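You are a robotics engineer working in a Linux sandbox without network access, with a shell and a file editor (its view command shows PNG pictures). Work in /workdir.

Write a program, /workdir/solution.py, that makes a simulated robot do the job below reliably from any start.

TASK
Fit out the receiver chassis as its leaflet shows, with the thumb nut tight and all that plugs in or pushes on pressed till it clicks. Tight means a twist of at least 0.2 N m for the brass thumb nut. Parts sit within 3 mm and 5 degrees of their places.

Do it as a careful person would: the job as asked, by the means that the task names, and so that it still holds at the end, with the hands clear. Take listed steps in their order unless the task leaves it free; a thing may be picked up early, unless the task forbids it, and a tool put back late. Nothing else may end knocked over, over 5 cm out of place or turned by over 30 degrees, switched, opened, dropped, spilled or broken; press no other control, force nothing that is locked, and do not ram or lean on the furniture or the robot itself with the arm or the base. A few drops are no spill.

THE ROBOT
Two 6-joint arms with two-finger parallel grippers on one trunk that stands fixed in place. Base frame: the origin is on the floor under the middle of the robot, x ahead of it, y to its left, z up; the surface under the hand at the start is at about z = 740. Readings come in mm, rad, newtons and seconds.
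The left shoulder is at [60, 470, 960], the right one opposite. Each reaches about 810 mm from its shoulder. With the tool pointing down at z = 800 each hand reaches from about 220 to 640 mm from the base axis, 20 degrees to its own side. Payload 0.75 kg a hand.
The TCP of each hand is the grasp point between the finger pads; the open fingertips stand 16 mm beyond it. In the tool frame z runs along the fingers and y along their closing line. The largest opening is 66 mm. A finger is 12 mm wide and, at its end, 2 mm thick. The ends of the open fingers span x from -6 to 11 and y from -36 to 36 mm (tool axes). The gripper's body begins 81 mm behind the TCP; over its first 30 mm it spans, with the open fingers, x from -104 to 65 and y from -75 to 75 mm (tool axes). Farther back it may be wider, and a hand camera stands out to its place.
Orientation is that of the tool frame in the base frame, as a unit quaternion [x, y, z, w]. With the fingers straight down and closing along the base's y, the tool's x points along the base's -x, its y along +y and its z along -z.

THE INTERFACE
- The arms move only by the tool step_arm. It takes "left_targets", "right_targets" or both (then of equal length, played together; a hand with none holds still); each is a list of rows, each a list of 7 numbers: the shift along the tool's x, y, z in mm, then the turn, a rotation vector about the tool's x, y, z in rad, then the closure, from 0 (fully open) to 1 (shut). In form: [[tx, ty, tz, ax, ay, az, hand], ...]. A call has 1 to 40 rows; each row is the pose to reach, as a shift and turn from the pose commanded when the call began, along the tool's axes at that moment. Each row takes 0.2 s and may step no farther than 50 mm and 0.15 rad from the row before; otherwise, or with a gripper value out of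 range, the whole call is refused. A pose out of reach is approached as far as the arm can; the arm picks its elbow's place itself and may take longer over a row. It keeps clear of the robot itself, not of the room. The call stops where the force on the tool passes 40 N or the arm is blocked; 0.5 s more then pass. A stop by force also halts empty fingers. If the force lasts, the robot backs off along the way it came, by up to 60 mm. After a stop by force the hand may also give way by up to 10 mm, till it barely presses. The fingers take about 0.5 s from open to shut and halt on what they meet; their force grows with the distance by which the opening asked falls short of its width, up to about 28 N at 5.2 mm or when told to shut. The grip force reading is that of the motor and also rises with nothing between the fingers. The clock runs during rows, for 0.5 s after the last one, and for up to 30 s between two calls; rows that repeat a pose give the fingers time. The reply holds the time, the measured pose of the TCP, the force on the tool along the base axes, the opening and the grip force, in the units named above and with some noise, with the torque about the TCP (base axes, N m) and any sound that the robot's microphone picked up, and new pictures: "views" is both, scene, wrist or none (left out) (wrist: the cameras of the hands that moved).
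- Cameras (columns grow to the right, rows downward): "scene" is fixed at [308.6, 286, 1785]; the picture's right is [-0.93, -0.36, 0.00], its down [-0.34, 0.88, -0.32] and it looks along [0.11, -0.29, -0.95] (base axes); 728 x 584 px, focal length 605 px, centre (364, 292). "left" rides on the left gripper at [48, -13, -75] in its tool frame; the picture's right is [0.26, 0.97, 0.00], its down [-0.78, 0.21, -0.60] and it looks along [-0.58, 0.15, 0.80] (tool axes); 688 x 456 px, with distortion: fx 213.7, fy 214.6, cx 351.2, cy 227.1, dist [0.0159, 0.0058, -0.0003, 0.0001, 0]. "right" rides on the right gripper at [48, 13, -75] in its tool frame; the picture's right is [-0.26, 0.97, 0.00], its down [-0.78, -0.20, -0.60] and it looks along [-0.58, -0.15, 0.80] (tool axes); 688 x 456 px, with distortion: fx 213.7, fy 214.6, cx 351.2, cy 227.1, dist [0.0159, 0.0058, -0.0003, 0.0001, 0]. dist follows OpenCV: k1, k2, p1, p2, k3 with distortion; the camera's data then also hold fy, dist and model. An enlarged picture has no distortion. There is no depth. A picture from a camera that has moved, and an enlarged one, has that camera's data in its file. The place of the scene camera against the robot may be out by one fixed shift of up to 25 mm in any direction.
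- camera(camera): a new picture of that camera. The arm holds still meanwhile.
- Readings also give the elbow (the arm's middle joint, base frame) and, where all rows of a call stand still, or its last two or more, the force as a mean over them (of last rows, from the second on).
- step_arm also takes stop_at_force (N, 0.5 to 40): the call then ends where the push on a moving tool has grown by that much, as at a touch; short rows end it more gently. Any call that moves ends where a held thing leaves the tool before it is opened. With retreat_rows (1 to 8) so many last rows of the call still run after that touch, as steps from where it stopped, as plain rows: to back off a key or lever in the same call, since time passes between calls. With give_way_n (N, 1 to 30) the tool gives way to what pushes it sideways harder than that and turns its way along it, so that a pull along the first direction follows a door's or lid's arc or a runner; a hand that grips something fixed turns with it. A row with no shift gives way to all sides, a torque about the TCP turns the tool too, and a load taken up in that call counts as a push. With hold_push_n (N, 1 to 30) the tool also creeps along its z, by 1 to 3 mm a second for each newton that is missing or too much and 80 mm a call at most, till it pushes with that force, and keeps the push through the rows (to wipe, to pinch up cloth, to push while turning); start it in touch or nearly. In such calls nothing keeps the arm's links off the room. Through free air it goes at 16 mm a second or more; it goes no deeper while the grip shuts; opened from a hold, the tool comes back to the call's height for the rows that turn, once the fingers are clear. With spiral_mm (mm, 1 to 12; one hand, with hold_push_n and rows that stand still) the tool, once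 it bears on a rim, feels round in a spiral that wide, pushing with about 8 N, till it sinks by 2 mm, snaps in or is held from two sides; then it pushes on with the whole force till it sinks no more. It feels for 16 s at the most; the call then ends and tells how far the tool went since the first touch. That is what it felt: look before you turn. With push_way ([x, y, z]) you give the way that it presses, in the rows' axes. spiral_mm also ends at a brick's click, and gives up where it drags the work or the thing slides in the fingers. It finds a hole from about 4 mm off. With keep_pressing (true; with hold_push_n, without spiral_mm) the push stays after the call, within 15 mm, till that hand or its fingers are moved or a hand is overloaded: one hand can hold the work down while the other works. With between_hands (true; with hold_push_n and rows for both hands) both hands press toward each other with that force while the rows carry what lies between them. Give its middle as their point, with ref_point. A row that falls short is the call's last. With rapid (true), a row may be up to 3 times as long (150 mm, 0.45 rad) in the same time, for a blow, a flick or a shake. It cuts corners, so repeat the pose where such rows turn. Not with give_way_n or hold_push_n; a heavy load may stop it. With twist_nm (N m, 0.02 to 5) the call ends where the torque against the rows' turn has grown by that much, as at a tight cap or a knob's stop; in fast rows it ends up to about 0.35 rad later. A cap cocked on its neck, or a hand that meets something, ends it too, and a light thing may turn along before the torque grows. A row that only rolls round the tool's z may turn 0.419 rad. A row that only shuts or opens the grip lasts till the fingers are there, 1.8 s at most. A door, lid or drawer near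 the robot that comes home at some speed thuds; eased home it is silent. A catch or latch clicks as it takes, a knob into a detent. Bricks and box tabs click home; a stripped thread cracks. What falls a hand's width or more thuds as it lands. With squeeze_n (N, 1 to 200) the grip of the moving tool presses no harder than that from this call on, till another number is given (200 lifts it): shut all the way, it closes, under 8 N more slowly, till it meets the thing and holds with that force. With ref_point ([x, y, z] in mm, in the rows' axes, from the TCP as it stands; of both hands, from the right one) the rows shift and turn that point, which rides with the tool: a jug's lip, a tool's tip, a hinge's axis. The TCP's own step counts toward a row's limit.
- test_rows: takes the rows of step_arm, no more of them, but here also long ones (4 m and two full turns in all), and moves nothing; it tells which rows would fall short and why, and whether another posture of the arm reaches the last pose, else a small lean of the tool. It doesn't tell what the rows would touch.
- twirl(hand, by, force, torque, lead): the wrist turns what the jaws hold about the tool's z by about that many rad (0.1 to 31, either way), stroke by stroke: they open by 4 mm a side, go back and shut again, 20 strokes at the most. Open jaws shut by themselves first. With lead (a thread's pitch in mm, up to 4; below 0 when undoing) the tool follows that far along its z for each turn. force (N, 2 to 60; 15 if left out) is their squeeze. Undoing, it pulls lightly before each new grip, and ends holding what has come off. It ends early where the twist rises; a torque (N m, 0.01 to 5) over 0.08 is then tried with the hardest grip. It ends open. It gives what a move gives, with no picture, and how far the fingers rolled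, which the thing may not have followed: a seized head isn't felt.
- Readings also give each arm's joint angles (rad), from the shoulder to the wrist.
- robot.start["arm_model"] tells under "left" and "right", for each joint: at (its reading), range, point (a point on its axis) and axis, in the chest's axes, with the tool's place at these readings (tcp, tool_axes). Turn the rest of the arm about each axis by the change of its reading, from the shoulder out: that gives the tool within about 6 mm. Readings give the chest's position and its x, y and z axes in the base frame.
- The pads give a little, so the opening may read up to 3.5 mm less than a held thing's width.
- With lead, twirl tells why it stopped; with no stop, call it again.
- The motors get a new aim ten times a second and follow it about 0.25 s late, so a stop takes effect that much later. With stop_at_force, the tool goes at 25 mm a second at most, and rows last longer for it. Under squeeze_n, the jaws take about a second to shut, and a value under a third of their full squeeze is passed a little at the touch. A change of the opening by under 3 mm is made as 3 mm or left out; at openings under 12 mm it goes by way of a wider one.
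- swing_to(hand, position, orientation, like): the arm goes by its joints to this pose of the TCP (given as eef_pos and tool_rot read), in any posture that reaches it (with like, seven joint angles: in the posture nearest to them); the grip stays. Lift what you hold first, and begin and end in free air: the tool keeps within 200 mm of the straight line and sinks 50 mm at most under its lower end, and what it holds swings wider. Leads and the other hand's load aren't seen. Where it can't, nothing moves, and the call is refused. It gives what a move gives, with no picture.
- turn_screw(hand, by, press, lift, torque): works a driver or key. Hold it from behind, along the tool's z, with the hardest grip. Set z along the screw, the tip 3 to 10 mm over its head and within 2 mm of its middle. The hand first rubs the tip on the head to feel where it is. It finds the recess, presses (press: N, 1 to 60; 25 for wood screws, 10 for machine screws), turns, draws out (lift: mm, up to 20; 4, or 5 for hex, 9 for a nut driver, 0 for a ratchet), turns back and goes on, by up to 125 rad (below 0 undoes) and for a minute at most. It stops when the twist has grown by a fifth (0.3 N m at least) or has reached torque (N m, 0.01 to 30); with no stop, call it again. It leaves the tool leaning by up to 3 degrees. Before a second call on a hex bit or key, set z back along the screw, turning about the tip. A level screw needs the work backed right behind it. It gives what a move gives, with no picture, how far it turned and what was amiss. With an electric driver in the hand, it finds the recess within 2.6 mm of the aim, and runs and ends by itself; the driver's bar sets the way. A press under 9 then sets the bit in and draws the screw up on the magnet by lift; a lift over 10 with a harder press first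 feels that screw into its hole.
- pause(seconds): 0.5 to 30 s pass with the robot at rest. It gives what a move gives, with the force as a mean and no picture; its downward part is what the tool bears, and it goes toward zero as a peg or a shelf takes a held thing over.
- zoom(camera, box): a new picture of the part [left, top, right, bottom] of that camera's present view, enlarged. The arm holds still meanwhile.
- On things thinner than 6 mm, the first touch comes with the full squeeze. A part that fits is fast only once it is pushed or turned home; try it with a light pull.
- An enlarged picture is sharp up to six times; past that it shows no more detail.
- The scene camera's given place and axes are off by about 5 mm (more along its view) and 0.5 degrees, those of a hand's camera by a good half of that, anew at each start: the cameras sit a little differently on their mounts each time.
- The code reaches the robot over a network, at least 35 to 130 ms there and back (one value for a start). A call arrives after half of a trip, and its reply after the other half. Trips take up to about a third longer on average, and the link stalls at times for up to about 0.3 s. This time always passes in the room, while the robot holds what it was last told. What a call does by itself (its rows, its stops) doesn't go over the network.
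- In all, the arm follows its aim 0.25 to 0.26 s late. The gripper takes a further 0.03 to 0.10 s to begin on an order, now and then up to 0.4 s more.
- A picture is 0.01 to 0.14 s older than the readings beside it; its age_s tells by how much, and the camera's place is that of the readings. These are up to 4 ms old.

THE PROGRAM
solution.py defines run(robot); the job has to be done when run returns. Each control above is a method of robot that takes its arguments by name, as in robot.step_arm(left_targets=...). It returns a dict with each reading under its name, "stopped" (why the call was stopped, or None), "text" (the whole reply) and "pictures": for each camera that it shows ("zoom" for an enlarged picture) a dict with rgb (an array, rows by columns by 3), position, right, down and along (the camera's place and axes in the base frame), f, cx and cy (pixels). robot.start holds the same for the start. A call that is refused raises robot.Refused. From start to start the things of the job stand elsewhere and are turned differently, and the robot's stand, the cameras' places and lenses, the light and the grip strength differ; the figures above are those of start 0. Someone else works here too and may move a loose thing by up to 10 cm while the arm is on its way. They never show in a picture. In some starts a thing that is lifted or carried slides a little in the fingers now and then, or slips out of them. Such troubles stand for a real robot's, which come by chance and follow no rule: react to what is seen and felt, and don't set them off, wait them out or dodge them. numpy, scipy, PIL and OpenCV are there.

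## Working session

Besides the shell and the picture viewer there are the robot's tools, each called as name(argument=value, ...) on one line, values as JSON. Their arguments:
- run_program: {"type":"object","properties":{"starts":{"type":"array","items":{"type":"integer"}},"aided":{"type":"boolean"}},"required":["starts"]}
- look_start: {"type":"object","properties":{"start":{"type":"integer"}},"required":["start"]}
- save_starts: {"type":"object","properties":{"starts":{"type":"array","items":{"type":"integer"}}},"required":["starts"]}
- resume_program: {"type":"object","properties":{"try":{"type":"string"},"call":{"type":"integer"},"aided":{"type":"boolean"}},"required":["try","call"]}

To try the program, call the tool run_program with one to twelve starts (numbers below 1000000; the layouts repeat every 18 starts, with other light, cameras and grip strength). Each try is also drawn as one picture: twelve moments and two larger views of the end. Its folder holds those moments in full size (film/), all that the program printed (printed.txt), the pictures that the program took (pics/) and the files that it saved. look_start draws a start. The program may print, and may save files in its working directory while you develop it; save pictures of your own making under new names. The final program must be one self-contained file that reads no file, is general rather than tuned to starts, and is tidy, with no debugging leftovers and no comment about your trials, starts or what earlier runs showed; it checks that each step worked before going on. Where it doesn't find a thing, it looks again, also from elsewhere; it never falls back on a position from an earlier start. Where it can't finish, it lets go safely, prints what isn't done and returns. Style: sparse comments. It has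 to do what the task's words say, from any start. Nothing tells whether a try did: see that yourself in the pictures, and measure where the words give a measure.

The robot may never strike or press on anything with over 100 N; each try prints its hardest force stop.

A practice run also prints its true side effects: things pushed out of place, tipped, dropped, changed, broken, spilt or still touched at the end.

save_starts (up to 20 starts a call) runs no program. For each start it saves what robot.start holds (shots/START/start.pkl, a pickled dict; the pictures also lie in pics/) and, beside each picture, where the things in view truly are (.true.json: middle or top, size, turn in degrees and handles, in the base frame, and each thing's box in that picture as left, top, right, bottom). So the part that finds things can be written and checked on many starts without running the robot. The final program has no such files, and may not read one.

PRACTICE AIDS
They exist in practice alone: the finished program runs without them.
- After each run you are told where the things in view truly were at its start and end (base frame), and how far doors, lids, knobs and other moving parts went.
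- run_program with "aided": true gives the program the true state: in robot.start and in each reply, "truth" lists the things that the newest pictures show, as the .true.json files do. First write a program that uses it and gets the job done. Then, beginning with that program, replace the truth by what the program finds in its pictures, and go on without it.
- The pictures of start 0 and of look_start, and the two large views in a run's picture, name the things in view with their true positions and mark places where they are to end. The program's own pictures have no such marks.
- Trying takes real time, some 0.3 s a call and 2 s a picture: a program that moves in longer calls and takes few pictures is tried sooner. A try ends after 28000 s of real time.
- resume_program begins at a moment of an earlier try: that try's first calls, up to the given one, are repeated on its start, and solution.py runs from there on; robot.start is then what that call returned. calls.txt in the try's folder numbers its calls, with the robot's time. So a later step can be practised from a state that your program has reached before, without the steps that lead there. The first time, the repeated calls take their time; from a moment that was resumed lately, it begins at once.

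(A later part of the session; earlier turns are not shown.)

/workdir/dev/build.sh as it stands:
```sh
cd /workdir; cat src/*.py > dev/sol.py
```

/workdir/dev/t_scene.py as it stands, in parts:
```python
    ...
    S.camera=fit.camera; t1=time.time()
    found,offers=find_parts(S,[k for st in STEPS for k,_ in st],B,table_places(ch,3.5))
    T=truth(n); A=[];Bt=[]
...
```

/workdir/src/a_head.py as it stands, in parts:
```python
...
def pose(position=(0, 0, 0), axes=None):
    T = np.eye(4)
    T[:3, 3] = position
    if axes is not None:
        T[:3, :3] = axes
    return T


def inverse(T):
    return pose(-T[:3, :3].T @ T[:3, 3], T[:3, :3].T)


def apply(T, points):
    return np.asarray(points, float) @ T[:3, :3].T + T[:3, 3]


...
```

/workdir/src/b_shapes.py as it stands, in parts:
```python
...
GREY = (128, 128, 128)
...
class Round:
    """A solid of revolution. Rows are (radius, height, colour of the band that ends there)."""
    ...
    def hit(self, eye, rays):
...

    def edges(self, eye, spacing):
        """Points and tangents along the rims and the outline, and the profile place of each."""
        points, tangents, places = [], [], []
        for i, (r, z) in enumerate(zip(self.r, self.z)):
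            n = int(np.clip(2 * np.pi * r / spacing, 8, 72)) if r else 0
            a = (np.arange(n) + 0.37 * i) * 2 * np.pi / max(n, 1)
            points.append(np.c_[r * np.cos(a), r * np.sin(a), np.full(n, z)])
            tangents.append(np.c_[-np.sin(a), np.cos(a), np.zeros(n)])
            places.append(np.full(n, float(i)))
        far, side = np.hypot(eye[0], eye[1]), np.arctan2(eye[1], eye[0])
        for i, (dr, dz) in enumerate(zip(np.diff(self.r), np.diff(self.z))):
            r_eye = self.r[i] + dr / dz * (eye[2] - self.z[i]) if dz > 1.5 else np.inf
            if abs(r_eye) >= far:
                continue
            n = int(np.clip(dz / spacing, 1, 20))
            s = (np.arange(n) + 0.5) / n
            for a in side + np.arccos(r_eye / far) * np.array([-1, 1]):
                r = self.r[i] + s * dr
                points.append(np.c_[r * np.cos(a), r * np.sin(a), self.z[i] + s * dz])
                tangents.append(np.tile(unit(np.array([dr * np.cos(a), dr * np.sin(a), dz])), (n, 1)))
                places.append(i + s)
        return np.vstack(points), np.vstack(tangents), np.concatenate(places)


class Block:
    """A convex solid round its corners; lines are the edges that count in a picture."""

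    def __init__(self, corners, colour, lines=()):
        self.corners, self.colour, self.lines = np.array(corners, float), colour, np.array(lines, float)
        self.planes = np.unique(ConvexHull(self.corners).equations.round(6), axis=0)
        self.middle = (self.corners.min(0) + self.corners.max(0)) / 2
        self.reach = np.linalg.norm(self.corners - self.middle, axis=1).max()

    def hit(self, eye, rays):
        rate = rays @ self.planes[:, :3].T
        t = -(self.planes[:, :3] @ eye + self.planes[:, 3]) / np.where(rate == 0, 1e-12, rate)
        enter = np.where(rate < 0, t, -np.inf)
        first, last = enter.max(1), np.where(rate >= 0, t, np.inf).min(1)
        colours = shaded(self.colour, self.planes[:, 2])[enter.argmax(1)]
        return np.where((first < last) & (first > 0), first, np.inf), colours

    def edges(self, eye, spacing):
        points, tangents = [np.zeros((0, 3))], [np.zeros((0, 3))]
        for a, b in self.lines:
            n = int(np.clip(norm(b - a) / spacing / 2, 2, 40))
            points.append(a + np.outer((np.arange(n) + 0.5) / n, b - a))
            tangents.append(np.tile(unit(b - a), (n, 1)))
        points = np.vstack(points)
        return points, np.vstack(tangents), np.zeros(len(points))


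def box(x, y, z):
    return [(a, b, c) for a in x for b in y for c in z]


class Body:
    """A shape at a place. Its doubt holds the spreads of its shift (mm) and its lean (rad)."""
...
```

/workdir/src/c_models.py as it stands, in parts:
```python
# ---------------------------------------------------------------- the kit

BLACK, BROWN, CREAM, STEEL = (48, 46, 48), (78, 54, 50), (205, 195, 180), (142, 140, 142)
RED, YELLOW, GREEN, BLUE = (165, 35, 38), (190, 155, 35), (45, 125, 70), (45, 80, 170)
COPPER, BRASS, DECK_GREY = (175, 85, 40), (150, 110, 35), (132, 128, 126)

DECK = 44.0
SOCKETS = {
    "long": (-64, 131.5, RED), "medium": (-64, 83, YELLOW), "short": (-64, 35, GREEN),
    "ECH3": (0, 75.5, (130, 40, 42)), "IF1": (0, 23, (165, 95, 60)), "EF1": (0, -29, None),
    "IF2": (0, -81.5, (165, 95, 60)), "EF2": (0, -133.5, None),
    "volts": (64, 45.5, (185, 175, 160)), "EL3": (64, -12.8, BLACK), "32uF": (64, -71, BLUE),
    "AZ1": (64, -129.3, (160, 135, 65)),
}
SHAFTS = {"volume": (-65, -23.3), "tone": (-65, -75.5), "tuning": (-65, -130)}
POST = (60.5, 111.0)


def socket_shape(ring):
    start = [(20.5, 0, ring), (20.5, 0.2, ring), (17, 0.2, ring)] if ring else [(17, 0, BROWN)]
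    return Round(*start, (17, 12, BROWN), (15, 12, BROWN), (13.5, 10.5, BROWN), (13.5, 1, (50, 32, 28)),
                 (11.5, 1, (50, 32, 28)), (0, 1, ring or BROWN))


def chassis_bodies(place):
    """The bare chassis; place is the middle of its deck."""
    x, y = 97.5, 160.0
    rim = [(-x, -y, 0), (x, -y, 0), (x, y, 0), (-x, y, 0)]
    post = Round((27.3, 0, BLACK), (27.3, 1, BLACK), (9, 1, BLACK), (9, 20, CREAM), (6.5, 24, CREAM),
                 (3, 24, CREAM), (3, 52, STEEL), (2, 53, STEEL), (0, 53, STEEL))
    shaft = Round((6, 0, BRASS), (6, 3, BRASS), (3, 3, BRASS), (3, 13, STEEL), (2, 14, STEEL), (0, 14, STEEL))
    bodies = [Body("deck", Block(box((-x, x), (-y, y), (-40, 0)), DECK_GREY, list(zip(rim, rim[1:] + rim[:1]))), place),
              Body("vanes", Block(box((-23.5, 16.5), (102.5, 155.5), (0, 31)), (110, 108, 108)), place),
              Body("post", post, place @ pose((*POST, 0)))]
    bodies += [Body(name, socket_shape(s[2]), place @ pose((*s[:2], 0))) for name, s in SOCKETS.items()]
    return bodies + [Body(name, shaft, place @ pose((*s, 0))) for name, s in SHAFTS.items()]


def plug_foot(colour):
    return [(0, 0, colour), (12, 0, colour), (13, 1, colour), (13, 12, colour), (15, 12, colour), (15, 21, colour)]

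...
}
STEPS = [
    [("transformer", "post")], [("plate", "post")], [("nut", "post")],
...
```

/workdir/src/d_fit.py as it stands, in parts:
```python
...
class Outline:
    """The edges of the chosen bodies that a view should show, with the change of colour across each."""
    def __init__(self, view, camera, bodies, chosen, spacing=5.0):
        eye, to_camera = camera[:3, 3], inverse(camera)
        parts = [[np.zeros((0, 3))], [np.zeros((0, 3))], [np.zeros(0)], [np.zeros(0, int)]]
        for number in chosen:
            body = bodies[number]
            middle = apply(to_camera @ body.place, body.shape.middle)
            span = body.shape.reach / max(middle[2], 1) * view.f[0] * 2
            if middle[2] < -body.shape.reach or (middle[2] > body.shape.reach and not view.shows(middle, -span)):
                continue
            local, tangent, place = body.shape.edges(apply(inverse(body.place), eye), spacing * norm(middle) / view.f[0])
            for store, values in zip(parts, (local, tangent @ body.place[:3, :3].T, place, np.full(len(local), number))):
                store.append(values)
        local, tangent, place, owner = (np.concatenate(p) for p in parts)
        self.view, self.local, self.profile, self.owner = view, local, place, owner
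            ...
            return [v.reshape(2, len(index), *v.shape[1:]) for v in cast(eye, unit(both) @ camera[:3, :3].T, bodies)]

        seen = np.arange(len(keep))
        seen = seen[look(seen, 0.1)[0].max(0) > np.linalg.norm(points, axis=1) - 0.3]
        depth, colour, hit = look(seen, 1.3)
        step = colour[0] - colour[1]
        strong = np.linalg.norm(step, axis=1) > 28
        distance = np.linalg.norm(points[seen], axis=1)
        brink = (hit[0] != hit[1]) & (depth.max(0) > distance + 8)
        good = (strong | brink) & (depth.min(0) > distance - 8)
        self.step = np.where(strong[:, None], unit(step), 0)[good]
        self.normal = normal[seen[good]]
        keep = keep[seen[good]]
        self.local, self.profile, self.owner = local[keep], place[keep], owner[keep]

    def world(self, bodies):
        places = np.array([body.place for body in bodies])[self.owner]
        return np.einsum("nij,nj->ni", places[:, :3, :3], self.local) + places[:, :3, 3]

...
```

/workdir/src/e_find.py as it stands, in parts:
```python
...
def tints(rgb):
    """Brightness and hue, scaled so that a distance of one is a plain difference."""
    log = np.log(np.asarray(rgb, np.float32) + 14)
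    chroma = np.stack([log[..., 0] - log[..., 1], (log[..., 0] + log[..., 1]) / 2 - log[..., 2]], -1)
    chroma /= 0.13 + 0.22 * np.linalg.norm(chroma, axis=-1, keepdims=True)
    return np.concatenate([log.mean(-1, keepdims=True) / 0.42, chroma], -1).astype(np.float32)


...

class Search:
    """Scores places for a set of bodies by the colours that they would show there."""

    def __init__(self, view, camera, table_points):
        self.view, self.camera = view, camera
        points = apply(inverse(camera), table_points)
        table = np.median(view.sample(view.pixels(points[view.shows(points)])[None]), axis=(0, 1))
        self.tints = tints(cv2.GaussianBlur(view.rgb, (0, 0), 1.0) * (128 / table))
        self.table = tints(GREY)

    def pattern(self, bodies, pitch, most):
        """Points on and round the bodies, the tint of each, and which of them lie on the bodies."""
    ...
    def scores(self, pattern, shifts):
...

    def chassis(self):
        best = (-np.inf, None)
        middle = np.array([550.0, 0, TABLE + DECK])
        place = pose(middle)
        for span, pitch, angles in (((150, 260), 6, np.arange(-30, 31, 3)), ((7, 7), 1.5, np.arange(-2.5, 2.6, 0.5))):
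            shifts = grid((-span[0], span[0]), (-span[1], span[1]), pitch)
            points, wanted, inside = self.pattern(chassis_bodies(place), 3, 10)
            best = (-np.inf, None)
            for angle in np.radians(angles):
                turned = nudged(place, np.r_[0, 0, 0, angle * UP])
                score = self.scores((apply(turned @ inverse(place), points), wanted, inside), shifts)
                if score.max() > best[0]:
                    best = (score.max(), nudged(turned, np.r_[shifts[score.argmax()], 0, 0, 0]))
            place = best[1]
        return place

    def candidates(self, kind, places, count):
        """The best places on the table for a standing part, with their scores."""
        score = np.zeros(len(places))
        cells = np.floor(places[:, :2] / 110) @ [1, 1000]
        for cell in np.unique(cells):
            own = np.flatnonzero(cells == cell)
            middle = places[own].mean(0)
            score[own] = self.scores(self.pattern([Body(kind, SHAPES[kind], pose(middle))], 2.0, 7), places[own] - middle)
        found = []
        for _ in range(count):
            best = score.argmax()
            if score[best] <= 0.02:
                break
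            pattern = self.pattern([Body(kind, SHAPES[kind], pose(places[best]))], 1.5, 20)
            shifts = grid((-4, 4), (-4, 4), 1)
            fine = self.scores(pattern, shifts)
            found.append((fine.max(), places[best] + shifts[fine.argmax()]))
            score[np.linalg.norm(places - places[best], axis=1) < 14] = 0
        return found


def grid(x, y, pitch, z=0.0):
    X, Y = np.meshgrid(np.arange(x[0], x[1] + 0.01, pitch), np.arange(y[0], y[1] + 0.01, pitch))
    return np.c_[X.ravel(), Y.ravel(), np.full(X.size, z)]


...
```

```bash
cd /workdir; python3 - <<'E'
s=open('src/c_models.py').read()
i=s.index('STEPS = [')
s='''# ---------------------------------------------------------------- the kit

BLACK, BROWN, CREAM, STEEL = (52, 49, 47), (72, 48, 36), (225, 214, 190), (145, 145, 143)
RED, YELLOW, GREEN, BLUE = (170, 52, 40), (232, 176, 38), (60, 122, 70), (55, 80, 150)
COPPER, BRASS, WIRE = (140, 68, 26), (128, 88, 22), (105, 42, 12)
MIRROR, MICA, SHEEN, DECK_GREY = (72, 68, 62), (152, 152, 150), (130, 114, 97), (135, 128, 120)

DECK = 44.0
SOCKETS = {
    "long": (-64, 130, (127, 38, 30)), "medium": (-64, 82, (162, 124, 26)), "short": (-64, 34, (41, 89, 51)),
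    "ECH3": (0, 74, (100, 33, 28)), "IF1": (0, 22, (141, 81, 47)), "EF1": (0, -30, None),
    "IF2": (0, -82, (141, 81, 47)), "EF2": (0, -134, None),
    "volts": (64, 44, (178, 166, 147)), "EL3": (64, -14, (40, 37, 38)), "32uF": (64, -72, (39, 58, 114)),
    "AZ1": (64, -130, (149, 120, 55)),
}
SHAFTS = {"volume": (-65.3, -24), "tone": (-65.3, -76), "tuning": (-65.3, -130.2)}
POST = (60.1, 110.0)


def socket_shape(ring):
    start = [(20.4, 0, ring), (17, 0, ring)] if ring else [(17, 0, BROWN)]
    return Round(*start, (17, 12.6, BROWN), (15, 13, BROWN), (13.5, 11.5, BROWN), (13.5, 1, (55, 30, 16)),
                 (11.5, 1, (40, 24, 14)), (0, 1, ring or (50, 32, 22)))


def chassis_bodies(place):
    """The bare chassis; place is the middle of its deck."""
    x, y = 97.5, 160.0
    post = Round((27, 0, BLACK), (27, 0.7, BLACK), (9, 0.7, (39, 36, 34)), (9, 20, CREAM), (6.5, 24, CREAM),
                 (3, 24, CREAM), (3, 52, (205, 190, 170)), (2, 53, SHEEN), (0, 53, SHEEN))
    shaft = Round((5.8, 0, BRASS), (5.8, 3.3, BRASS), (3, 3.3, BRASS), (3, 13.3, SHEEN), (2.2, 14, SHEEN), (0, 14, SHEEN))
    bodies = [Body("deck", Block(box((-x, x), (-y, y), (-40, -0.05)), DECK_GREY), place),
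              Body("vanes", Block(box((-23.5, 16.5), (101, 154), (0, 31)), (110, 108, 108)), place),
              Body("post", post, place @ pose((*POST, 0)))]
    bodies += [Body(name, socket_shape(s[2]), place @ pose((*s[:2], 0))) for name, s in SOCKETS.items()]
    return bodies + [Body(name, shaft, place @ pose((*s, 0))) for name, s in SHAFTS.items()]


def plug_foot(colour):
    return [(0, 0, colour), (12, 0, colour), (13, 1, colour), (13, 12, colour), (15, 12, colour), (15, 20.8, colour)]


def coil(colour):
    return Round(*plug_foot(colour), (13.4, 22.4, colour), (12.3, 22.4, colour), (12.4, 26, colour), (12.4, 41, COPPER),
                 (12, 41, colour), (12, 56.8, colour), (11, 58, colour), (4, 58, colour), (0, 58, BLACK))


def can(colour, radius, height):
    return Round(*plug_foot(BLACK), (radius, 21, BLACK), (radius, height - 3.3, colour), (radius - 3, height, colour),
                 (5, height, colour), (0, height, SHEEN))


def bulb(belly, middle, neck, height, colour):
    return [(13, 22.6, BLACK), (belly - 1.7, middle - 13, colour), (belly, middle, colour), (belly - 0.8, middle + 8, colour),
            (11.4, neck, colour), (11.1, height - 9, MIRROR), (9.6, height - 4.5, MIRROR), (6, height - 1.3, MIRROR), (0, height, MIRROR)]


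def clear_tube(height):
    """What shows of a clear tube: its foot and the works inside the glass."""
    return Round(*plug_foot(BLACK), (13.2, 22.6, BLACK), (7, 22.6, MIRROR), (7, 28.8, STEEL), (10.3, 28.8, MICA), (10.3, 29.3, MICA),
                 (7, 29.3, MICA), (7, height - 18.3, STEEL), (10.3, height - 18.3, MICA), (10.3, height - 17.8, MICA),
                 (0, height - 17.8, MICA), (0, height - 7.2, STEEL), (10.7, height - 7.2, STEEL), (7.8, height - 2.4, (122, 115, 110)),
                 (0, height - 2.4, SHEEN))


def knob(colour, radius):
    return Round((0, 0, colour), (radius, 0, colour), (radius, 2.4, colour), (radius - 2, 3, colour), (radius - 2.2, 15.5, colour),
                 (radius - 3.5, 17.5, colour), (radius - 5.1, 17.8, colour), (0, 18, (138, 96, 28)))


SHAPES = {
    "transformer": Round((11, 0, WIRE), (25, 0, WIRE), (28, 3, WIRE), (28, 7, WIRE), (28, 21, (215, 195, 105)), (28, 24, WIRE),
                         (25.5, 27.5, WIRE), (13, 28, WIRE), (10.8, 26.6, WIRE), (10.8, 0, (45, 22, 10))),
    "plate": Round((3.5, 0, STEEL), (21.9, 0, STEEL), (21.9, 2.1, STEEL), (9, 2.1, (126, 116, 105)), (9, 12, (175, 175, 170)),
                   (4.5, 12, (127, 116, 103)), (3.5, 11, SHEEN), (3.5, 0, (55, 52, 46))),
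    "nut": Round((3.3, 0, BRASS), (8, 0, BRASS), (8, 5, BRASS), (12.2, 5, BRASS), (12.2, 14.3, BRASS), (11.3, 15, BRASS),
                 (3.3, 15, (114, 74, 13)), (3.3, 0, (55, 36, 11))),
    "black knob": knob((46, 44, 42), 12), "brown knob": knob((68, 44, 34), 18),
    "voltage plug": Round(*plug_foot(CREAM), (13.4, 22.4, CREAM), (12.7, 22.4, CREAM), (12.7, 35.2, CREAM), (11.7, 36, CREAM), (0, 36, CREAM)),
    "red coil": coil(RED), "yellow coil": coil(YELLOW), "green coil": coil(GREEN),
    "copper can": can((130, 64, 26), 17, 70), "capacitor": can(BLUE, 16, 76),
    "short tube": clear_tube(76), "tall tube": clear_tube(104),
    "screen": Round((18, 0, STEEL), (19.7, 0, STEEL), (18.6, 7, (112, 114, 117)), (18.5, 80, STEEL), (17, 82.5, STEEL),
                    (9, 82.7, (172, 146, 120)), (9, 40, (85, 80, 75)), (0, 40, (70, 66, 62))),
    "red tube": Round(*plug_foot(BLACK), *bulb(16.4, 48, 69, 84, (123, 40, 30))),
    "yellow tube": Round(*plug_foot(BLACK), *bulb(17.6, 54, 78, 92, (139, 111, 47))),
}
'''+s[i:]
open('src/c_models.py','w').write(s)

s=open('src/b_shapes.py').read()
a=s.index('    def edges(self, eye, spacing):\n        points, tangents = [np.zeros'); b=s.index('def box(')
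s=s[:a].rstrip()+'\n\n\n'+s[b:]
s=s.replace('''"""A convex solid round its corners; lines are the edges that count in a picture."""''','''"""A convex solid round its corners. It hides things; its own edges aren't used."""''')
s=s.replace('corners, colour, lines=()):','corners, colour):').replace('self.corners, self.colour, self.lines = np.array(corners, float), colour, np.array(lines, float)','self.corners, self.colour = np.array(corners, float), colour')
open('src/b_shapes.py','w').write(s)
s=open('src/d_fit.py').read()
s=s.replace('''            middle = apply(to_camera @ body.place''','''            if not isinstance(body.shape, Round):
                continue
            middle = apply(to_camera @ body.place''')
s=s.replace("brink = (hit[0] != hit[1]) & (depth.max(0) > distance + 8)","brink = (hit[0] != hit[1]) & (hit == owner[keep[seen]]).any(0)")
open('src/d_fit.py','w').write(s)

s=open('src/e_find.py').read()
s=s.replace('''        self.table = tints(GREY)
''','''        self.table = tints(GREY)
        self.ridges = ridge_maps(view.rgb * (128 / table))
''')
s=s.replace('''class Search:''','''def ridge_maps(rgb):
    """For eight directions, how near each pixel is to an edge that faces that way."""
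    log = cv2.GaussianBlur(np.log(rgb + 14).astype(np.float32), (0, 0), 0.8)
    dx, dy = cv2.Sobel(log, -1, 1, 0, scale=0.125), cv2.Sobel(log, -1, 0, 1, scale=0.125)
    xx, yy, xy = (dx * dx).sum(-1), (dy * dy).sum(-1), (dx * dy).sum(-1)
    size, angle = np.sqrt(xx + yy), 0.5 * np.arctan2(2 * xy, xx - yy)
    strength = size ** 2 / (size ** 2 + 0.035 ** 2)
    maps = [strength * np.clip(np.cos(2 * (angle - k * np.pi / 8)) * 3 - 2, 0, 1) for k in range(8)]
    return np.vstack([cv2.GaussianBlur(cv2.dilate(m.astype(np.float32), np.ones((3, 3))), (0, 0), 1.0) for m in maps])


class Search:''')
s=s.replace('''    def chassis(self):''','''    def edge_scores(self, body, shifts, most):
        outline = Outline(self.view, self.camera, [body], [0])
        if len(outline.owner) < 8:
            return np.zeros(len(shifts))
        picks = np.linspace(0, len(outline.owner) - 1, min(most, len(outline.owner))).astype(int)
        local = apply(inverse(self.camera), outline.world([body])[picks])[None] + (shifts @ self.camera[:3, :3])[:, None]
        pixels = np.clip(self.view.pixels(local), 0, self.view.size - 1).round().astype(int)
        way = np.round(np.arctan2(outline.normal[picks, 1], outline.normal[picks, 0]) * 8 / np.pi).astype(int) % 8
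        return self.ridges[pixels[..., 1] + way * self.view.size[1], pixels[..., 0]].mean(1)

    def chassis(self):''')
s=s.replace('''            score[own] = self.scores(self.pattern([Body(kind, SHAPES[kind], pose(middle))], 2.0, 7), places[own] - middle)
''','''            body, shifts = Body(kind, SHAPES[kind], pose(middle)), places[own] - middle
            score[own] = self.scores(self.pattern([body], 2.0, 7), shifts) + self.edge_scores(body, shifts, 50)
''')
s=s.replace('''            pattern = self.pattern([Body(kind, SHAPES[kind], pose(places[best]))], 1.5, 20)
            shifts = grid((-4, 4), (-4, 4), 1)
            fine = self.scores(pattern, shifts)
            found.append((fine.max(), places[best] + shifts[fine.argmax()]))
''','''            body, shifts = Body(kind, SHAPES[kind], pose(places[best])), grid((-4, 4), (-4, 4), 0.8)
            colour = self.scores(self.pattern([body], 1.5, 20), shifts)
            fine = (colour + self.edge_scores(body, shifts, 200)).argmax()
            found.append((colour[fine], places[best] + shifts[fine]))
''')
open('src/e_find.py','w').write(s)
E
sh dev/build.sh; sed -i 's/table_places(ch,3.5)/table_places(ch,3)/' dev/t_scene.py
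cat > dev/t_all.sh <<'E'
cd /workdir; sh dev/build.sh; export OMP_NUM_THREADS=1 OPENBLAS_NUM_THREADS=1; (python3 dev/t_scene.py 0 1 2 3 4 5 6 7 8 > /tmp/o1 2>&1 & python3 dev/t_scene.py 9 10 11 12 13 14 15 16 17 > /tmp/o2 2>&1; wait); cat /tmp/o1 /tmp/o2
E
sh dev/t_all.sh
```

```text
0 [554.  16.] 0.0 ov 0.78 20 err 0.6 1.2 t 3.4 12.6 [('plate', 0.67, -0.03), ('transformer', 0.61, 0.35)] false [('short tube', 0.53, 0.36), ('red coil', 0.63, 0.14)]
1 [542.  27.] -0.5 ov 0.79 20 err 0.7 1.3 t 3.9 12.6 [('screen', 0.66, 0.16), ('transformer', 0.61, 0.32)] false [('tall tube', 0.5, 0.48), ('short tube', 0.52, 0.32)]
2 [548.  33.] 0.0 ov 0.77 20 err 0.5 1.2 t 3.6 12.8 [('yellow tube', 0.51, 0.52), ('screen', 0.53, 0.51)] false [('short tube', 0.51, 0.33), ('tall tube', 0.46, 0.28)]
3 [554.  21.] -0.5 ov 0.79 20 err 0.4 0.7 t 3.3 11.8 [('transformer', 0.62, 0.36), ('screen', 0.57, 0.54)] false [('short tube', 0.51, 0.22), ('yellow coil', 0.57, 0.11)]
4 [538.  22.] -0.5 ov 0.80 20 err 0.6 1.0 t 3.2 12.4 [('yellow tube', 0.55, 0.48), ('transformer', 0.63, 0.43)] false [('short tube', 0.53, 0.38), ('red coil', 0.6, 0.13)]
5 [550.  24.] -0.5 ov 0.80 20 err 0.6 0.8 t 3.5 12.5 [('transformer', 0.69, 0.41), ('screen', 0.66, 0.52)] false [('short tube', 0.53, 0.26), ('yellow coil', 0.59, 0.12)]
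6 [550.  26.] 0.5 ov 0.77 20 err 0.7 1.1 t 3.5 12.6 [('plate', 0.66, 0.06), ('transformer', 0.68, 0.31)] false [('red coil', 0.61, 0.14), ('tall tube', 0.49, 0.3)]
  MISS clamping plate [345.0, 250.0, 746.0] [ 719. -217.  740.]
7 [542.  28.] 1.0 ov 0.75 20 err 0.7 1.1 t 3.5 11.9 [('plate', 0.23, 0.53), ('transformer', 0.55, 0.33)] false [('tall tube', 0.51, 0.36), ('short tube', 0.53, 0.3)]
  MISS brass thumb nut [516.0, 118.0, 747.0] [681. 347. 740.]
8 [544. -48.] -0.5 ov 0.76 20 err 1.2 2.4 t 3.3 12.4 [('tall tube', 0.56, 0.05), ('nut', 0.36, 0.43)] false [('plate', 0.49, 0.21), ('yellow coil', 0.57, 0.07)]
9 [543.  27.] 0.5 ov 0.77 20 err 0.7 1.2 t 3.4 12.5 [('plate', 0.72, -0.15), ('nut', 0.45, 0.6)] false [('red coil', 0.63, 0.13), ('short tube', 0.52, 0.31)]
10 [548.  18.] 0.0 ov 0.79 20 err 0.5 1.1 t 3.8 13.0 [('transformer', 0.65, 0.35), ('plate', 0.67, 0.46)] false [('short tube', 0.54, 0.27), ('tall tube', 0.53, 0.22)]
11 [548.   6.] -0.5 ov 0.78 20 err 0.7 1.2 t 3.4 12.5 [('transformer', 0.62, 0.34), ('nut', 0.57, 0.56)] false [('short tube', 0.55, 0.29), ('red coil', 0.6, 0.13)]
12 [555.  30.] -0.5 ov 0.77 20 err 0.6 1.1 t 3.5 12.3 [('screen', 0.51, 0.47), ('yellow tube', 0.56, 0.49)] false [('short tube', 0.48, 0.26), ('yellow coil', 0.53, 0.12)]
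13 [558.  12.] 0.0 ov 0.73 20 err 1.3 2.0 t 3.1 12.7 [('screen', 0.28, 0.59), ('screen', 0.36, 0.5)] false [('tall tube', 0.44, 0.3), ('plate', 0.32, 0.47)]
14 [558.  20.] 0.5 ov 0.79 20 err 0.5 1.0 t 3.3 12.8 [('nut', 0.44, 0.58), ('transformer', 0.62, 0.31)] false [('short tube', 0.54, 0.25), ('red coil', 0.61, 0.11)]
15 [538.  27.] -0.5 ov 0.80 20 err 0.6 1.3 t 3.0 12.5 [('transformer', 0.64, 0.32), ('screen', 0.62, 0.41)] false [('short tube', 0.53, 0.24), ('red coil', 0.56, 0.12)]
16 [542.  16.] -0.5 ov 0.78 20 err 0.6 1.2 t 3.2 12.0 [('yellow tube', 0.54, 0.4), ('nut', 0.49, 0.62)] false [('voltage plug', 0.46, 0.49), ('tall tube', 0.53, 0.37)]
17 [549.  39.] -0.5 ov 0.80 20 err 0.4 0.7 t 3.2 12.0 [('transformer', 0.56, 0.29), ('copper can', 0.6, 0.45)] false [('tall tube', 0.51, 0.33), ('short tube', 0.57, 0.23)]
```

```bash
cd /workdir && ls -la . src dev && wc -l src/*.py
```

```text
.:
total 40
drwxr-xr-x  8 agent agent 4096 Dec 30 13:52 .
drwxr-xr-x 22 root  root  4096 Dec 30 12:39 ..
drwxr-xr-x  2 agent agent 4096 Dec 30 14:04 dev
drwxr-xr-x  2 agent agent 4096 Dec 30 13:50 pics
drwxr-xr-x 23 agent agent 4096 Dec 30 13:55 runs
drwxr-xr-x 20 agent agent 4096 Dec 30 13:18 shots
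-rw-r--r--  1 agent agent 2321 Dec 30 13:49 solution.py
drwxr-xr-x  2 agent agent 4096 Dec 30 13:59 src
drwxr-xr-x  3 agent agent 4096 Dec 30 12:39 start0

dev:
total 160
drwxr-xr-x 2 agent agent  4096 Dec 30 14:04 .
drwxr-xr-x 8 agent agent  4096 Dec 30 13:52 ..
-rw-r--r-- 1 agent agent  1367 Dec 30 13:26 base.py
-rw-r--r-- 1 agent agent    39 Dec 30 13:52 build.sh
-rw-r--r-- 1 agent agent  4269 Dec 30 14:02 bundle.py
-rw-r--r-- 1 agent agent  2681 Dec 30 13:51 cal0.py
-rw-r--r-- 1 agent agent  1502 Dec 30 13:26 e1.py
-rw-r--r-- 1 agent agent   954 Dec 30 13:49 e2.py
-rw-r--r-- 1 agent agent  1454 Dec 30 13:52 mfit.py
-rw-r--r-- 1 agent agent   825 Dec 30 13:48 mont.py
-rw-r--r-- 1 agent agent  1763 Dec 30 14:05 scene0.pkl
-rw-r--r-- 1 agent agent  1763 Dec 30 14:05 scene1.pkl
-rw-r--r-- 1 agent agent  1763 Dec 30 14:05 scene10.pkl
-rw-r--r-- 1 agent agent  1763 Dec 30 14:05 scene11.pkl
-rw-r--r-- 1 agent agent  1763 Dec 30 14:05 scene12.pkl
-rw-r--r-- 1 agent agent  1763 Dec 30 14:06 scene13.pkl
-rw-r--r-- 1 agent agent  1763 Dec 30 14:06 scene14.pkl
-rw-r--r-- 1 agent agent  1763 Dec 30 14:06 scene15.pkl
-rw-r--r-- 1 agent agent  1763 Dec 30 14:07 scene16.pkl
-rw-r--r-- 1 agent agent  1763 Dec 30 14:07 scene17.pkl
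-rw-r--r-- 1 agent agent  1763 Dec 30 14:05 scene2.pkl
-rw-r--r-- 1 agent agent  1763 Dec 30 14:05 scene3.pkl
-rw-r--r-- 1 agent agent  1763 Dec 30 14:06 scene4.pkl
-rw-r--r-- 1 agent agent  1763 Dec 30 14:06 scene5.pkl
-rw-r--r-- 1 agent agent  1763 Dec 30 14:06 scene6.pkl
-rw-r--r-- 1 agent agent  1763 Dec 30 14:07 scene7.pkl
-rw-r--r-- 1 agent agent  1763 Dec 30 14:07 scene8.pkl
-rw-r--r-- 1 agent agent  1763 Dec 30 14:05 scene9.pkl
-rw-r--r-- 1 agent agent 30125 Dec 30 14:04 sol.py
-rw-r--r-- 1 agent agent   230 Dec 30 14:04 t_all.sh
-rw-r--r-- 1 agent agent  2808 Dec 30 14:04 t_scene.py
-rw-r--r-- 1 agent agent  2342 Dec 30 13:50 tl.py

src:
total 48
drwxr-xr-x 2 agent agent 4096 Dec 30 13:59 .
drwxr-xr-x 8 agent agent 4096 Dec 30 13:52 ..
-rw-r--r-- 1 agent agent 1146 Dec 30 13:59 a_head.py
-rw-r--r-- 1 agent agent 5279 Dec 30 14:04 b_shapes.py
-rw-r--r-- 1 agent agent 5839 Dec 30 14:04 c_models.py
-rw-r--r-- 1 agent agent 9882 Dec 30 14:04 d_fit.py
-rw-r--r-- 1 agent agent 7979 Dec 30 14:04 e_find.py
   53 src/a_head.py
  115 src/b_shapes.py
   98 src/c_models.py
  190 src/d_fit.py
  144 src/e_find.py
  600 total
```

```bash
cd /workdir && cat src/a_head.py src/b_shapes.py src/c_models.py
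```

```text
"""Fits out the receiver chassis as its leaflet shows."""
import cv2
import numpy as np
from scipy.linalg import block_diag
from scipy.spatial import ConvexHull
from scipy.spatial.transform import Rotation

UP = np.array([0.0, 0.0, 1.0])
TABLE = 740.0


def turn(vector):
    return Rotation.from_rotvec(vector).as_matrix()


def turn_of(matrix):
    return Rotation.from_matrix(matrix).as_rotvec()


def unit(v):
    return v / np.maximum(np.linalg.norm(v, axis=-1, keepdims=True), 1e-9)


def norm(v):
    return float(np.linalg.norm(v))


def pose(position=(0, 0, 0), axes=None):
    T = np.eye(4)
    T[:3, 3] = position
    if axes is not None:
        T[:3, :3] = axes
    return T


def inverse(T):
    return pose(-T[:3, :3].T @ T[:3, 3], T[:3, :3].T)


def apply(T, points):
    return np.asarray(points, float) @ T[:3, :3].T + T[:3, 3]


def nudged(T, twist):
    """T shifted by twist[:3] and turned about its own origin by twist[3:]."""
    return pose(T[:3, 3] + twist[:3], turn(twist[3:]) @ T[:3, :3])


def gap(A, B):
    """The twist that takes B to A."""
    return np.r_[A[:3, 3] - B[:3, 3], turn_of(A[:3, :3] @ B[:3, :3].T)]


# ---------------------------------------------------------------- shapes

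GREY = (128, 128, 128)


def shaded(colour, upward):
    return np.asarray(colour, float) * (0.72 + 0.28 * np.clip(upward, -0.5, 1))[..., None]


class Round:
    """A solid of revolution. Rows are (radius, height, colour of the band that ends there)."""

    def __init__(self, *rows):
        self.r = np.array([row[0] for row in rows], float)
        self.z = np.array([row[1] for row in rows], float)
        self.colour = np.array([row[2] for row in rows[1:]], float)
        self.height, self.radius = self.z.max(), self.r.max()
        self.middle = np.array([0, 0, (self.height + self.z.min()) / 2])
        self.reach = np.hypot(self.radius, self.height - self.middle[2]) + 0.1

    def hit(self, eye, rays):
        dr, dz = np.diff(self.r), np.diff(self.z)
        flat = np.abs(dz) < 1e-6
        slope = dr / np.where(flat, 1, dz)
        dx, dy, dh = rays[:, :1], rays[:, 1:2], rays[:, 2:]
        r_eye = self.r[:-1] + slope * (eye[2] - self.z[:-1])
        a = dx * dx + dy * dy - (slope * dh) ** 2
        b = eye[0] * dx + eye[1] * dy - r_eye * slope * dh
        c = eye[0] ** 2 + eye[1] ** 2 - r_eye ** 2
        with np.errstate(all="ignore"):
            t = (-b - np.sign(dz) * np.sqrt(b * b - a * c)) / a
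            share = (eye[2] + t * dh - self.z[:-1]) / dz
            tf = (self.z[:-1][flat] - eye[2]) / dh
            t[:, flat] = tf
            share[:, flat] = (np.hypot(eye[0] + tf * dx, eye[1] + tf * dy) - self.r[:-1][flat]) / dr[flat]
            t = np.where((share >= 0) & (share <= 1) & (t > 0), t, np.inf)
        band = t.argmin(1)
        return t[np.arange(len(t)), band], shaded(self.colour, -dr / np.hypot(dr, dz))[band]

    def edges(self, eye, spacing):
        """Points and tangents along the rims and the outline, and the profile place of each."""
        points, tangents, places = [], [], []
        for i, (r, z) in enumerate(zip(self.r, self.z)):
            n = int(np.clip(2 * np.pi * r / spacing, 8, 72)) if r else 0
            a = (np.arange(n) + 0.37 * i) * 2 * np.pi / max(n, 1)
            points.append(np.c_[r * np.cos(a), r * np.sin(a), np.full(n, z)])
            tangents.append(np.c_[-np.sin(a), np.cos(a), np.zeros(n)])
            places.append(np.full(n, float(i)))
        far, side = np.hypot(eye[0], eye[1]), np.arctan2(eye[1], eye[0])
        for i, (dr, dz) in enumerate(zip(np.diff(self.r), np.diff(self.z))):
            r_eye = self.r[i] + dr / dz * (eye[2] - self.z[i]) if dz > 1.5 else np.inf
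            if abs(r_eye) >= far:
                continue
            n = int(np.clip(dz / spacing, 1, 20))
            s = (np.arange(n) + 0.5) / n
            for a in side + np.arccos(r_eye / far) * np.array([-1, 1]):
                r = self.r[i] + s * dr
                points.append(np.c_[r * np.cos(a), r * np.sin(a), self.z[i] + s * dz])
                tangents.append(np.tile(unit(np.array([dr * np.cos(a), dr * np.sin(a), dz])), (n, 1)))
                places.append(i + s)
        return np.vstack(points), np.vstack(tangents), np.concatenate(places)


class Block:
    """A convex solid round its corners. It hides things; its own edges aren't used."""

    def __init__(self, corners, colour):
        self.corners, self.colour = np.array(corners, float), colour
        self.planes = np.unique(ConvexHull(self.corners).equations.round(6), axis=0)
        self.middle = (self.corners.min(0) + self.corners.max(0)) / 2
        self.reach = np.linalg.norm(self.corners - self.middle, axis=1).max()

    def hit(self, eye, rays):
        rate = rays @ self.planes[:, :3].T
        t = -(self.planes[:, :3] @ eye + self.planes[:, 3]) / np.where(rate == 0, 1e-12, rate)
        enter = np.where(rate < 0, t, -np.inf)
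        first, last = enter.max(1), np.where(rate >= 0, t, np.inf).min(1)
        colours = shaded(self.colour, self.planes[:, 2])[enter.argmax(1)]
        return np.where((first < last) & (first > 0), first, np.inf), colours


def box(x, y, z):
    return [(a, b, c) for a in x for b in y for c in z]


class Body:
    """A shape at a place. Its doubt holds the spreads of its shift (mm) and its lean (rad)."""

    def __init__(self, kind, shape, place, doubt=None):
        self.kind, self.shape, self.place, self.doubt = kind, shape, place, doubt

    @property
    def foot(self):
        return self.place[:3, 3]


def cast(eye, rays, bodies):
    """Depth, colour and body number of what each ray meets first."""
    depth = np.full(len(rays), 1e4)
    colour = np.tile(np.array(GREY, float), (len(rays), 1))
    owner = np.full(len(rays), -1)
    for number, body in enumerate(bodies):
        to_middle = apply(body.place, body.shape.middle) - eye
        along = rays @ to_middle
        near = np.flatnonzero((to_middle @ to_middle - along ** 2 < body.shape.reach ** 2)
                              & (along > -body.shape.reach) & (along - body.shape.reach < depth))
        if len(near):
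            axes = body.place[:3, :3]
            t, c = body.shape.hit((eye - body.foot) @ axes, rays[near] @ axes)
            first = t < depth[near]
            near = near[first]
            depth[near], colour[near], owner[near] = t[first], c[first], number
    return depth, colour, owner


# ---------------------------------------------------------------- the kit

BLACK, BROWN, CREAM, STEEL = (52, 49, 47), (72, 48, 36), (225, 214, 190), (145, 145, 143)
RED, YELLOW, GREEN, BLUE = (170, 52, 40), (232, 176, 38), (60, 122, 70), (55, 80, 150)
COPPER, BRASS, WIRE = (140, 68, 26), (128, 88, 22), (105, 42, 12)
MIRROR, MICA, SHEEN, DECK_GREY = (72, 68, 62), (152, 152, 150), (130, 114, 97), (135, 128, 120)

DECK = 44.0
SOCKETS = {
    "long": (-64, 130, (127, 38, 30)), "medium": (-64, 82, (162, 124, 26)), "short": (-64, 34, (41, 89, 51)),
    "ECH3": (0, 74, (100, 33, 28)), "IF1": (0, 22, (141, 81, 47)), "EF1": (0, -30, None),
    "IF2": (0, -82, (141, 81, 47)), "EF2": (0, -134, None),
    "volts": (64, 44, (178, 166, 147)), "EL3": (64, -14, (40, 37, 38)), "32uF": (64, -72, (39, 58, 114)),
    "AZ1": (64, -130, (149, 120, 55)),
}
SHAFTS = {"volume": (-65.3, -24), "tone": (-65.3, -76), "tuning": (-65.3, -130.2)}
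POST = (60.1, 110.0)


def socket_shape(ring):
    start = [(20.4, 0, ring), (17, 0, ring)] if ring else [(17, 0, BROWN)]
    return Round(*start, (17, 12.6, BROWN), (15, 13, BROWN), (13.5, 11.5, BROWN), (13.5, 1, (55, 30, 16)),
                 (11.5, 1, (40, 24, 14)), (0, 1, ring or (50, 32, 22)))


def chassis_bodies(place):
    """The bare chassis; place is the middle of its deck."""
    x, y = 97.5, 160.0
    post = Round((27, 0, BLACK), (27, 0.7, BLACK), (9, 0.7, (39, 36, 34)), (9, 20, CREAM), (6.5, 24, CREAM),
                 (3, 24, CREAM), (3, 52, (205, 190, 170)), (2, 53, SHEEN), (0, 53, SHEEN))
    shaft = Round((5.8, 0, BRASS), (5.8, 3.3, BRASS), (3, 3.3, BRASS), (3, 13.3, SHEEN), (2.2, 14, SHEEN), (0, 14, SHEEN))
    bodies = [Body("deck", Block(box((-x, x), (-y, y), (-40, -0.05)), DECK_GREY), place),
              Body("vanes", Block(box((-23.5, 16.5), (101, 154), (0, 31)), (110, 108, 108)), place),
              Body("post", post, place @ pose((*POST, 0)))]
    bodies += [Body(name, socket_shape(s[2]), place @ pose((*s[:2], 0))) for name, s in SOCKETS.items()]
    return bodies + [Body(name, shaft, place @ pose((*s, 0))) for name, s in SHAFTS.items()]


def plug_foot(colour):
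    return [(0, 0, colour), (12, 0, colour), (13, 1, colour), (13, 12, colour), (15, 12, colour), (15, 20.8, colour)]


def coil(colour):
    return Round(*plug_foot(colour), (13.4, 22.4, colour), (12.3, 22.4, colour), (12.4, 26, colour), (12.4, 41, COPPER),
                 (12, 41, colour), (12, 56.8, colour), (11, 58, colour), (4, 58, colour), (0, 58, BLACK))


def can(colour, radius, height):
    return Round(*plug_foot(BLACK), (radius, 21, BLACK), (radius, height - 3.3, colour), (radius - 3, height, colour),
                 (5, height, colour), (0, height, SHEEN))


def bulb(belly, middle, neck, height, colour):
    return [(13, 22.6, BLACK), (belly - 1.7, middle - 13, colour), (belly, middle, colour), (belly - 0.8, middle + 8, colour),
            (11.4, neck, colour), (11.1, height - 9, MIRROR), (9.6, height - 4.5, MIRROR), (6, height - 1.3, MIRROR), (0, height, MIRROR)]


def clear_tube(height):
    """What shows of a clear tube: its foot and the works inside the glass."""
    return Round(*plug_foot(BLACK), (13.2, 22.6, BLACK), (7, 22.6, MIRROR), (7, 28.8, STEEL), (10.3, 28.8, MICA), (10.3, 29.3, MICA),
                 (7, 29.3, MICA), (7, height - 18.3, STEEL), (10.3, height - 18.3, MICA), (10.3, height - 17.8, MICA),
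                 (0, height - 17.8, MICA), (0, height - 7.2, STEEL), (10.7, height - 7.2, STEEL), (7.8, height - 2.4, (122, 115, 110)),
                 (0, height - 2.4, SHEEN))


def knob(colour, radius):
    return Round((0, 0, colour), (radius, 0, colour), (radius, 2.4, colour), (radius - 2, 3, colour), (radius - 2.2, 15.5, colour),
                 (radius - 3.5, 17.5, colour), (radius - 5.1, 17.8, colour), (0, 18, (138, 96, 28)))


SHAPES = {
    "transformer": Round((11, 0, WIRE), (25, 0, WIRE), (28, 3, WIRE), (28, 7, WIRE), (28, 21, (215, 195, 105)), (28, 24, WIRE),
                         (25.5, 27.5, WIRE), (13, 28, WIRE), (10.8, 26.6, WIRE), (10.8, 0, (45, 22, 10))),
    "plate": Round((3.5, 0, STEEL), (21.9, 0, STEEL), (21.9, 2.1, STEEL), (9, 2.1, (126, 116, 105)), (9, 12, (175, 175, 170)),
                   (4.5, 12, (127, 116, 103)), (3.5, 11, SHEEN), (3.5, 0, (55, 52, 46))),
    "nut": Round((3.3, 0, BRASS), (8, 0, BRASS), (8, 5, BRASS), (12.2, 5, BRASS), (12.2, 14.3, BRASS), (11.3, 15, BRASS),
                 (3.3, 15, (114, 74, 13)), (3.3, 0, (55, 36, 11))),
    "black knob": knob((46, 44, 42), 12), "brown knob": knob((68, 44, 34), 18),
    "voltage plug": Round(*plug_foot(CREAM), (13.4, 22.4, CREAM), (12.7, 22.4, CREAM), (12.7, 35.2, CREAM), (11.7, 36, CREAM), (0, 36, CREAM)),
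    "red coil": coil(RED), "yellow coil": coil(YELLOW), "green coil": coil(GREEN),
    "copper can": can((130, 64, 26), 17, 70), "capacitor": can(BLUE, 16, 76),
    "short tube": clear_tube(76), "tall tube": clear_tube(104),
    "screen": Round((18, 0, STEEL), (19.7, 0, STEEL), (18.6, 7, (112, 114, 117)), (18.5, 80, STEEL), (17, 82.5, STEEL),
                    (9, 82.7, (172, 146, 120)), (9, 40, (85, 80, 75)), (0, 40, (70, 66, 62))),
    "red tube": Round(*plug_foot(BLACK), *bulb(16.4, 48, 69, 84, (123, 40, 30))),
    "yellow tube": Round(*plug_foot(BLACK), *bulb(17.6, 54, 78, 92, (139, 111, 47))),
}
STEPS = [
    [("transformer", "post")], [("plate", "post")], [("nut", "post")],
    [("black knob", "volume"), ("black knob", "tone"), ("brown knob", "tuning")],
    [("voltage plug", "volts"), ("green coil", "short"), ("yellow coil", "medium"), ("red coil", "long")],
    [("capacitor", "32uF"), ("copper can", "IF2"), ("copper can", "IF1")],
    [("short tube", "EF1"), ("short tube", "EF2")],
    [("screen", "EF1"), ("screen", "EF2")],
    [("tall tube", "EL3"), ("yellow tube", "AZ1"), ("red tube", "ECH3")],
]
```

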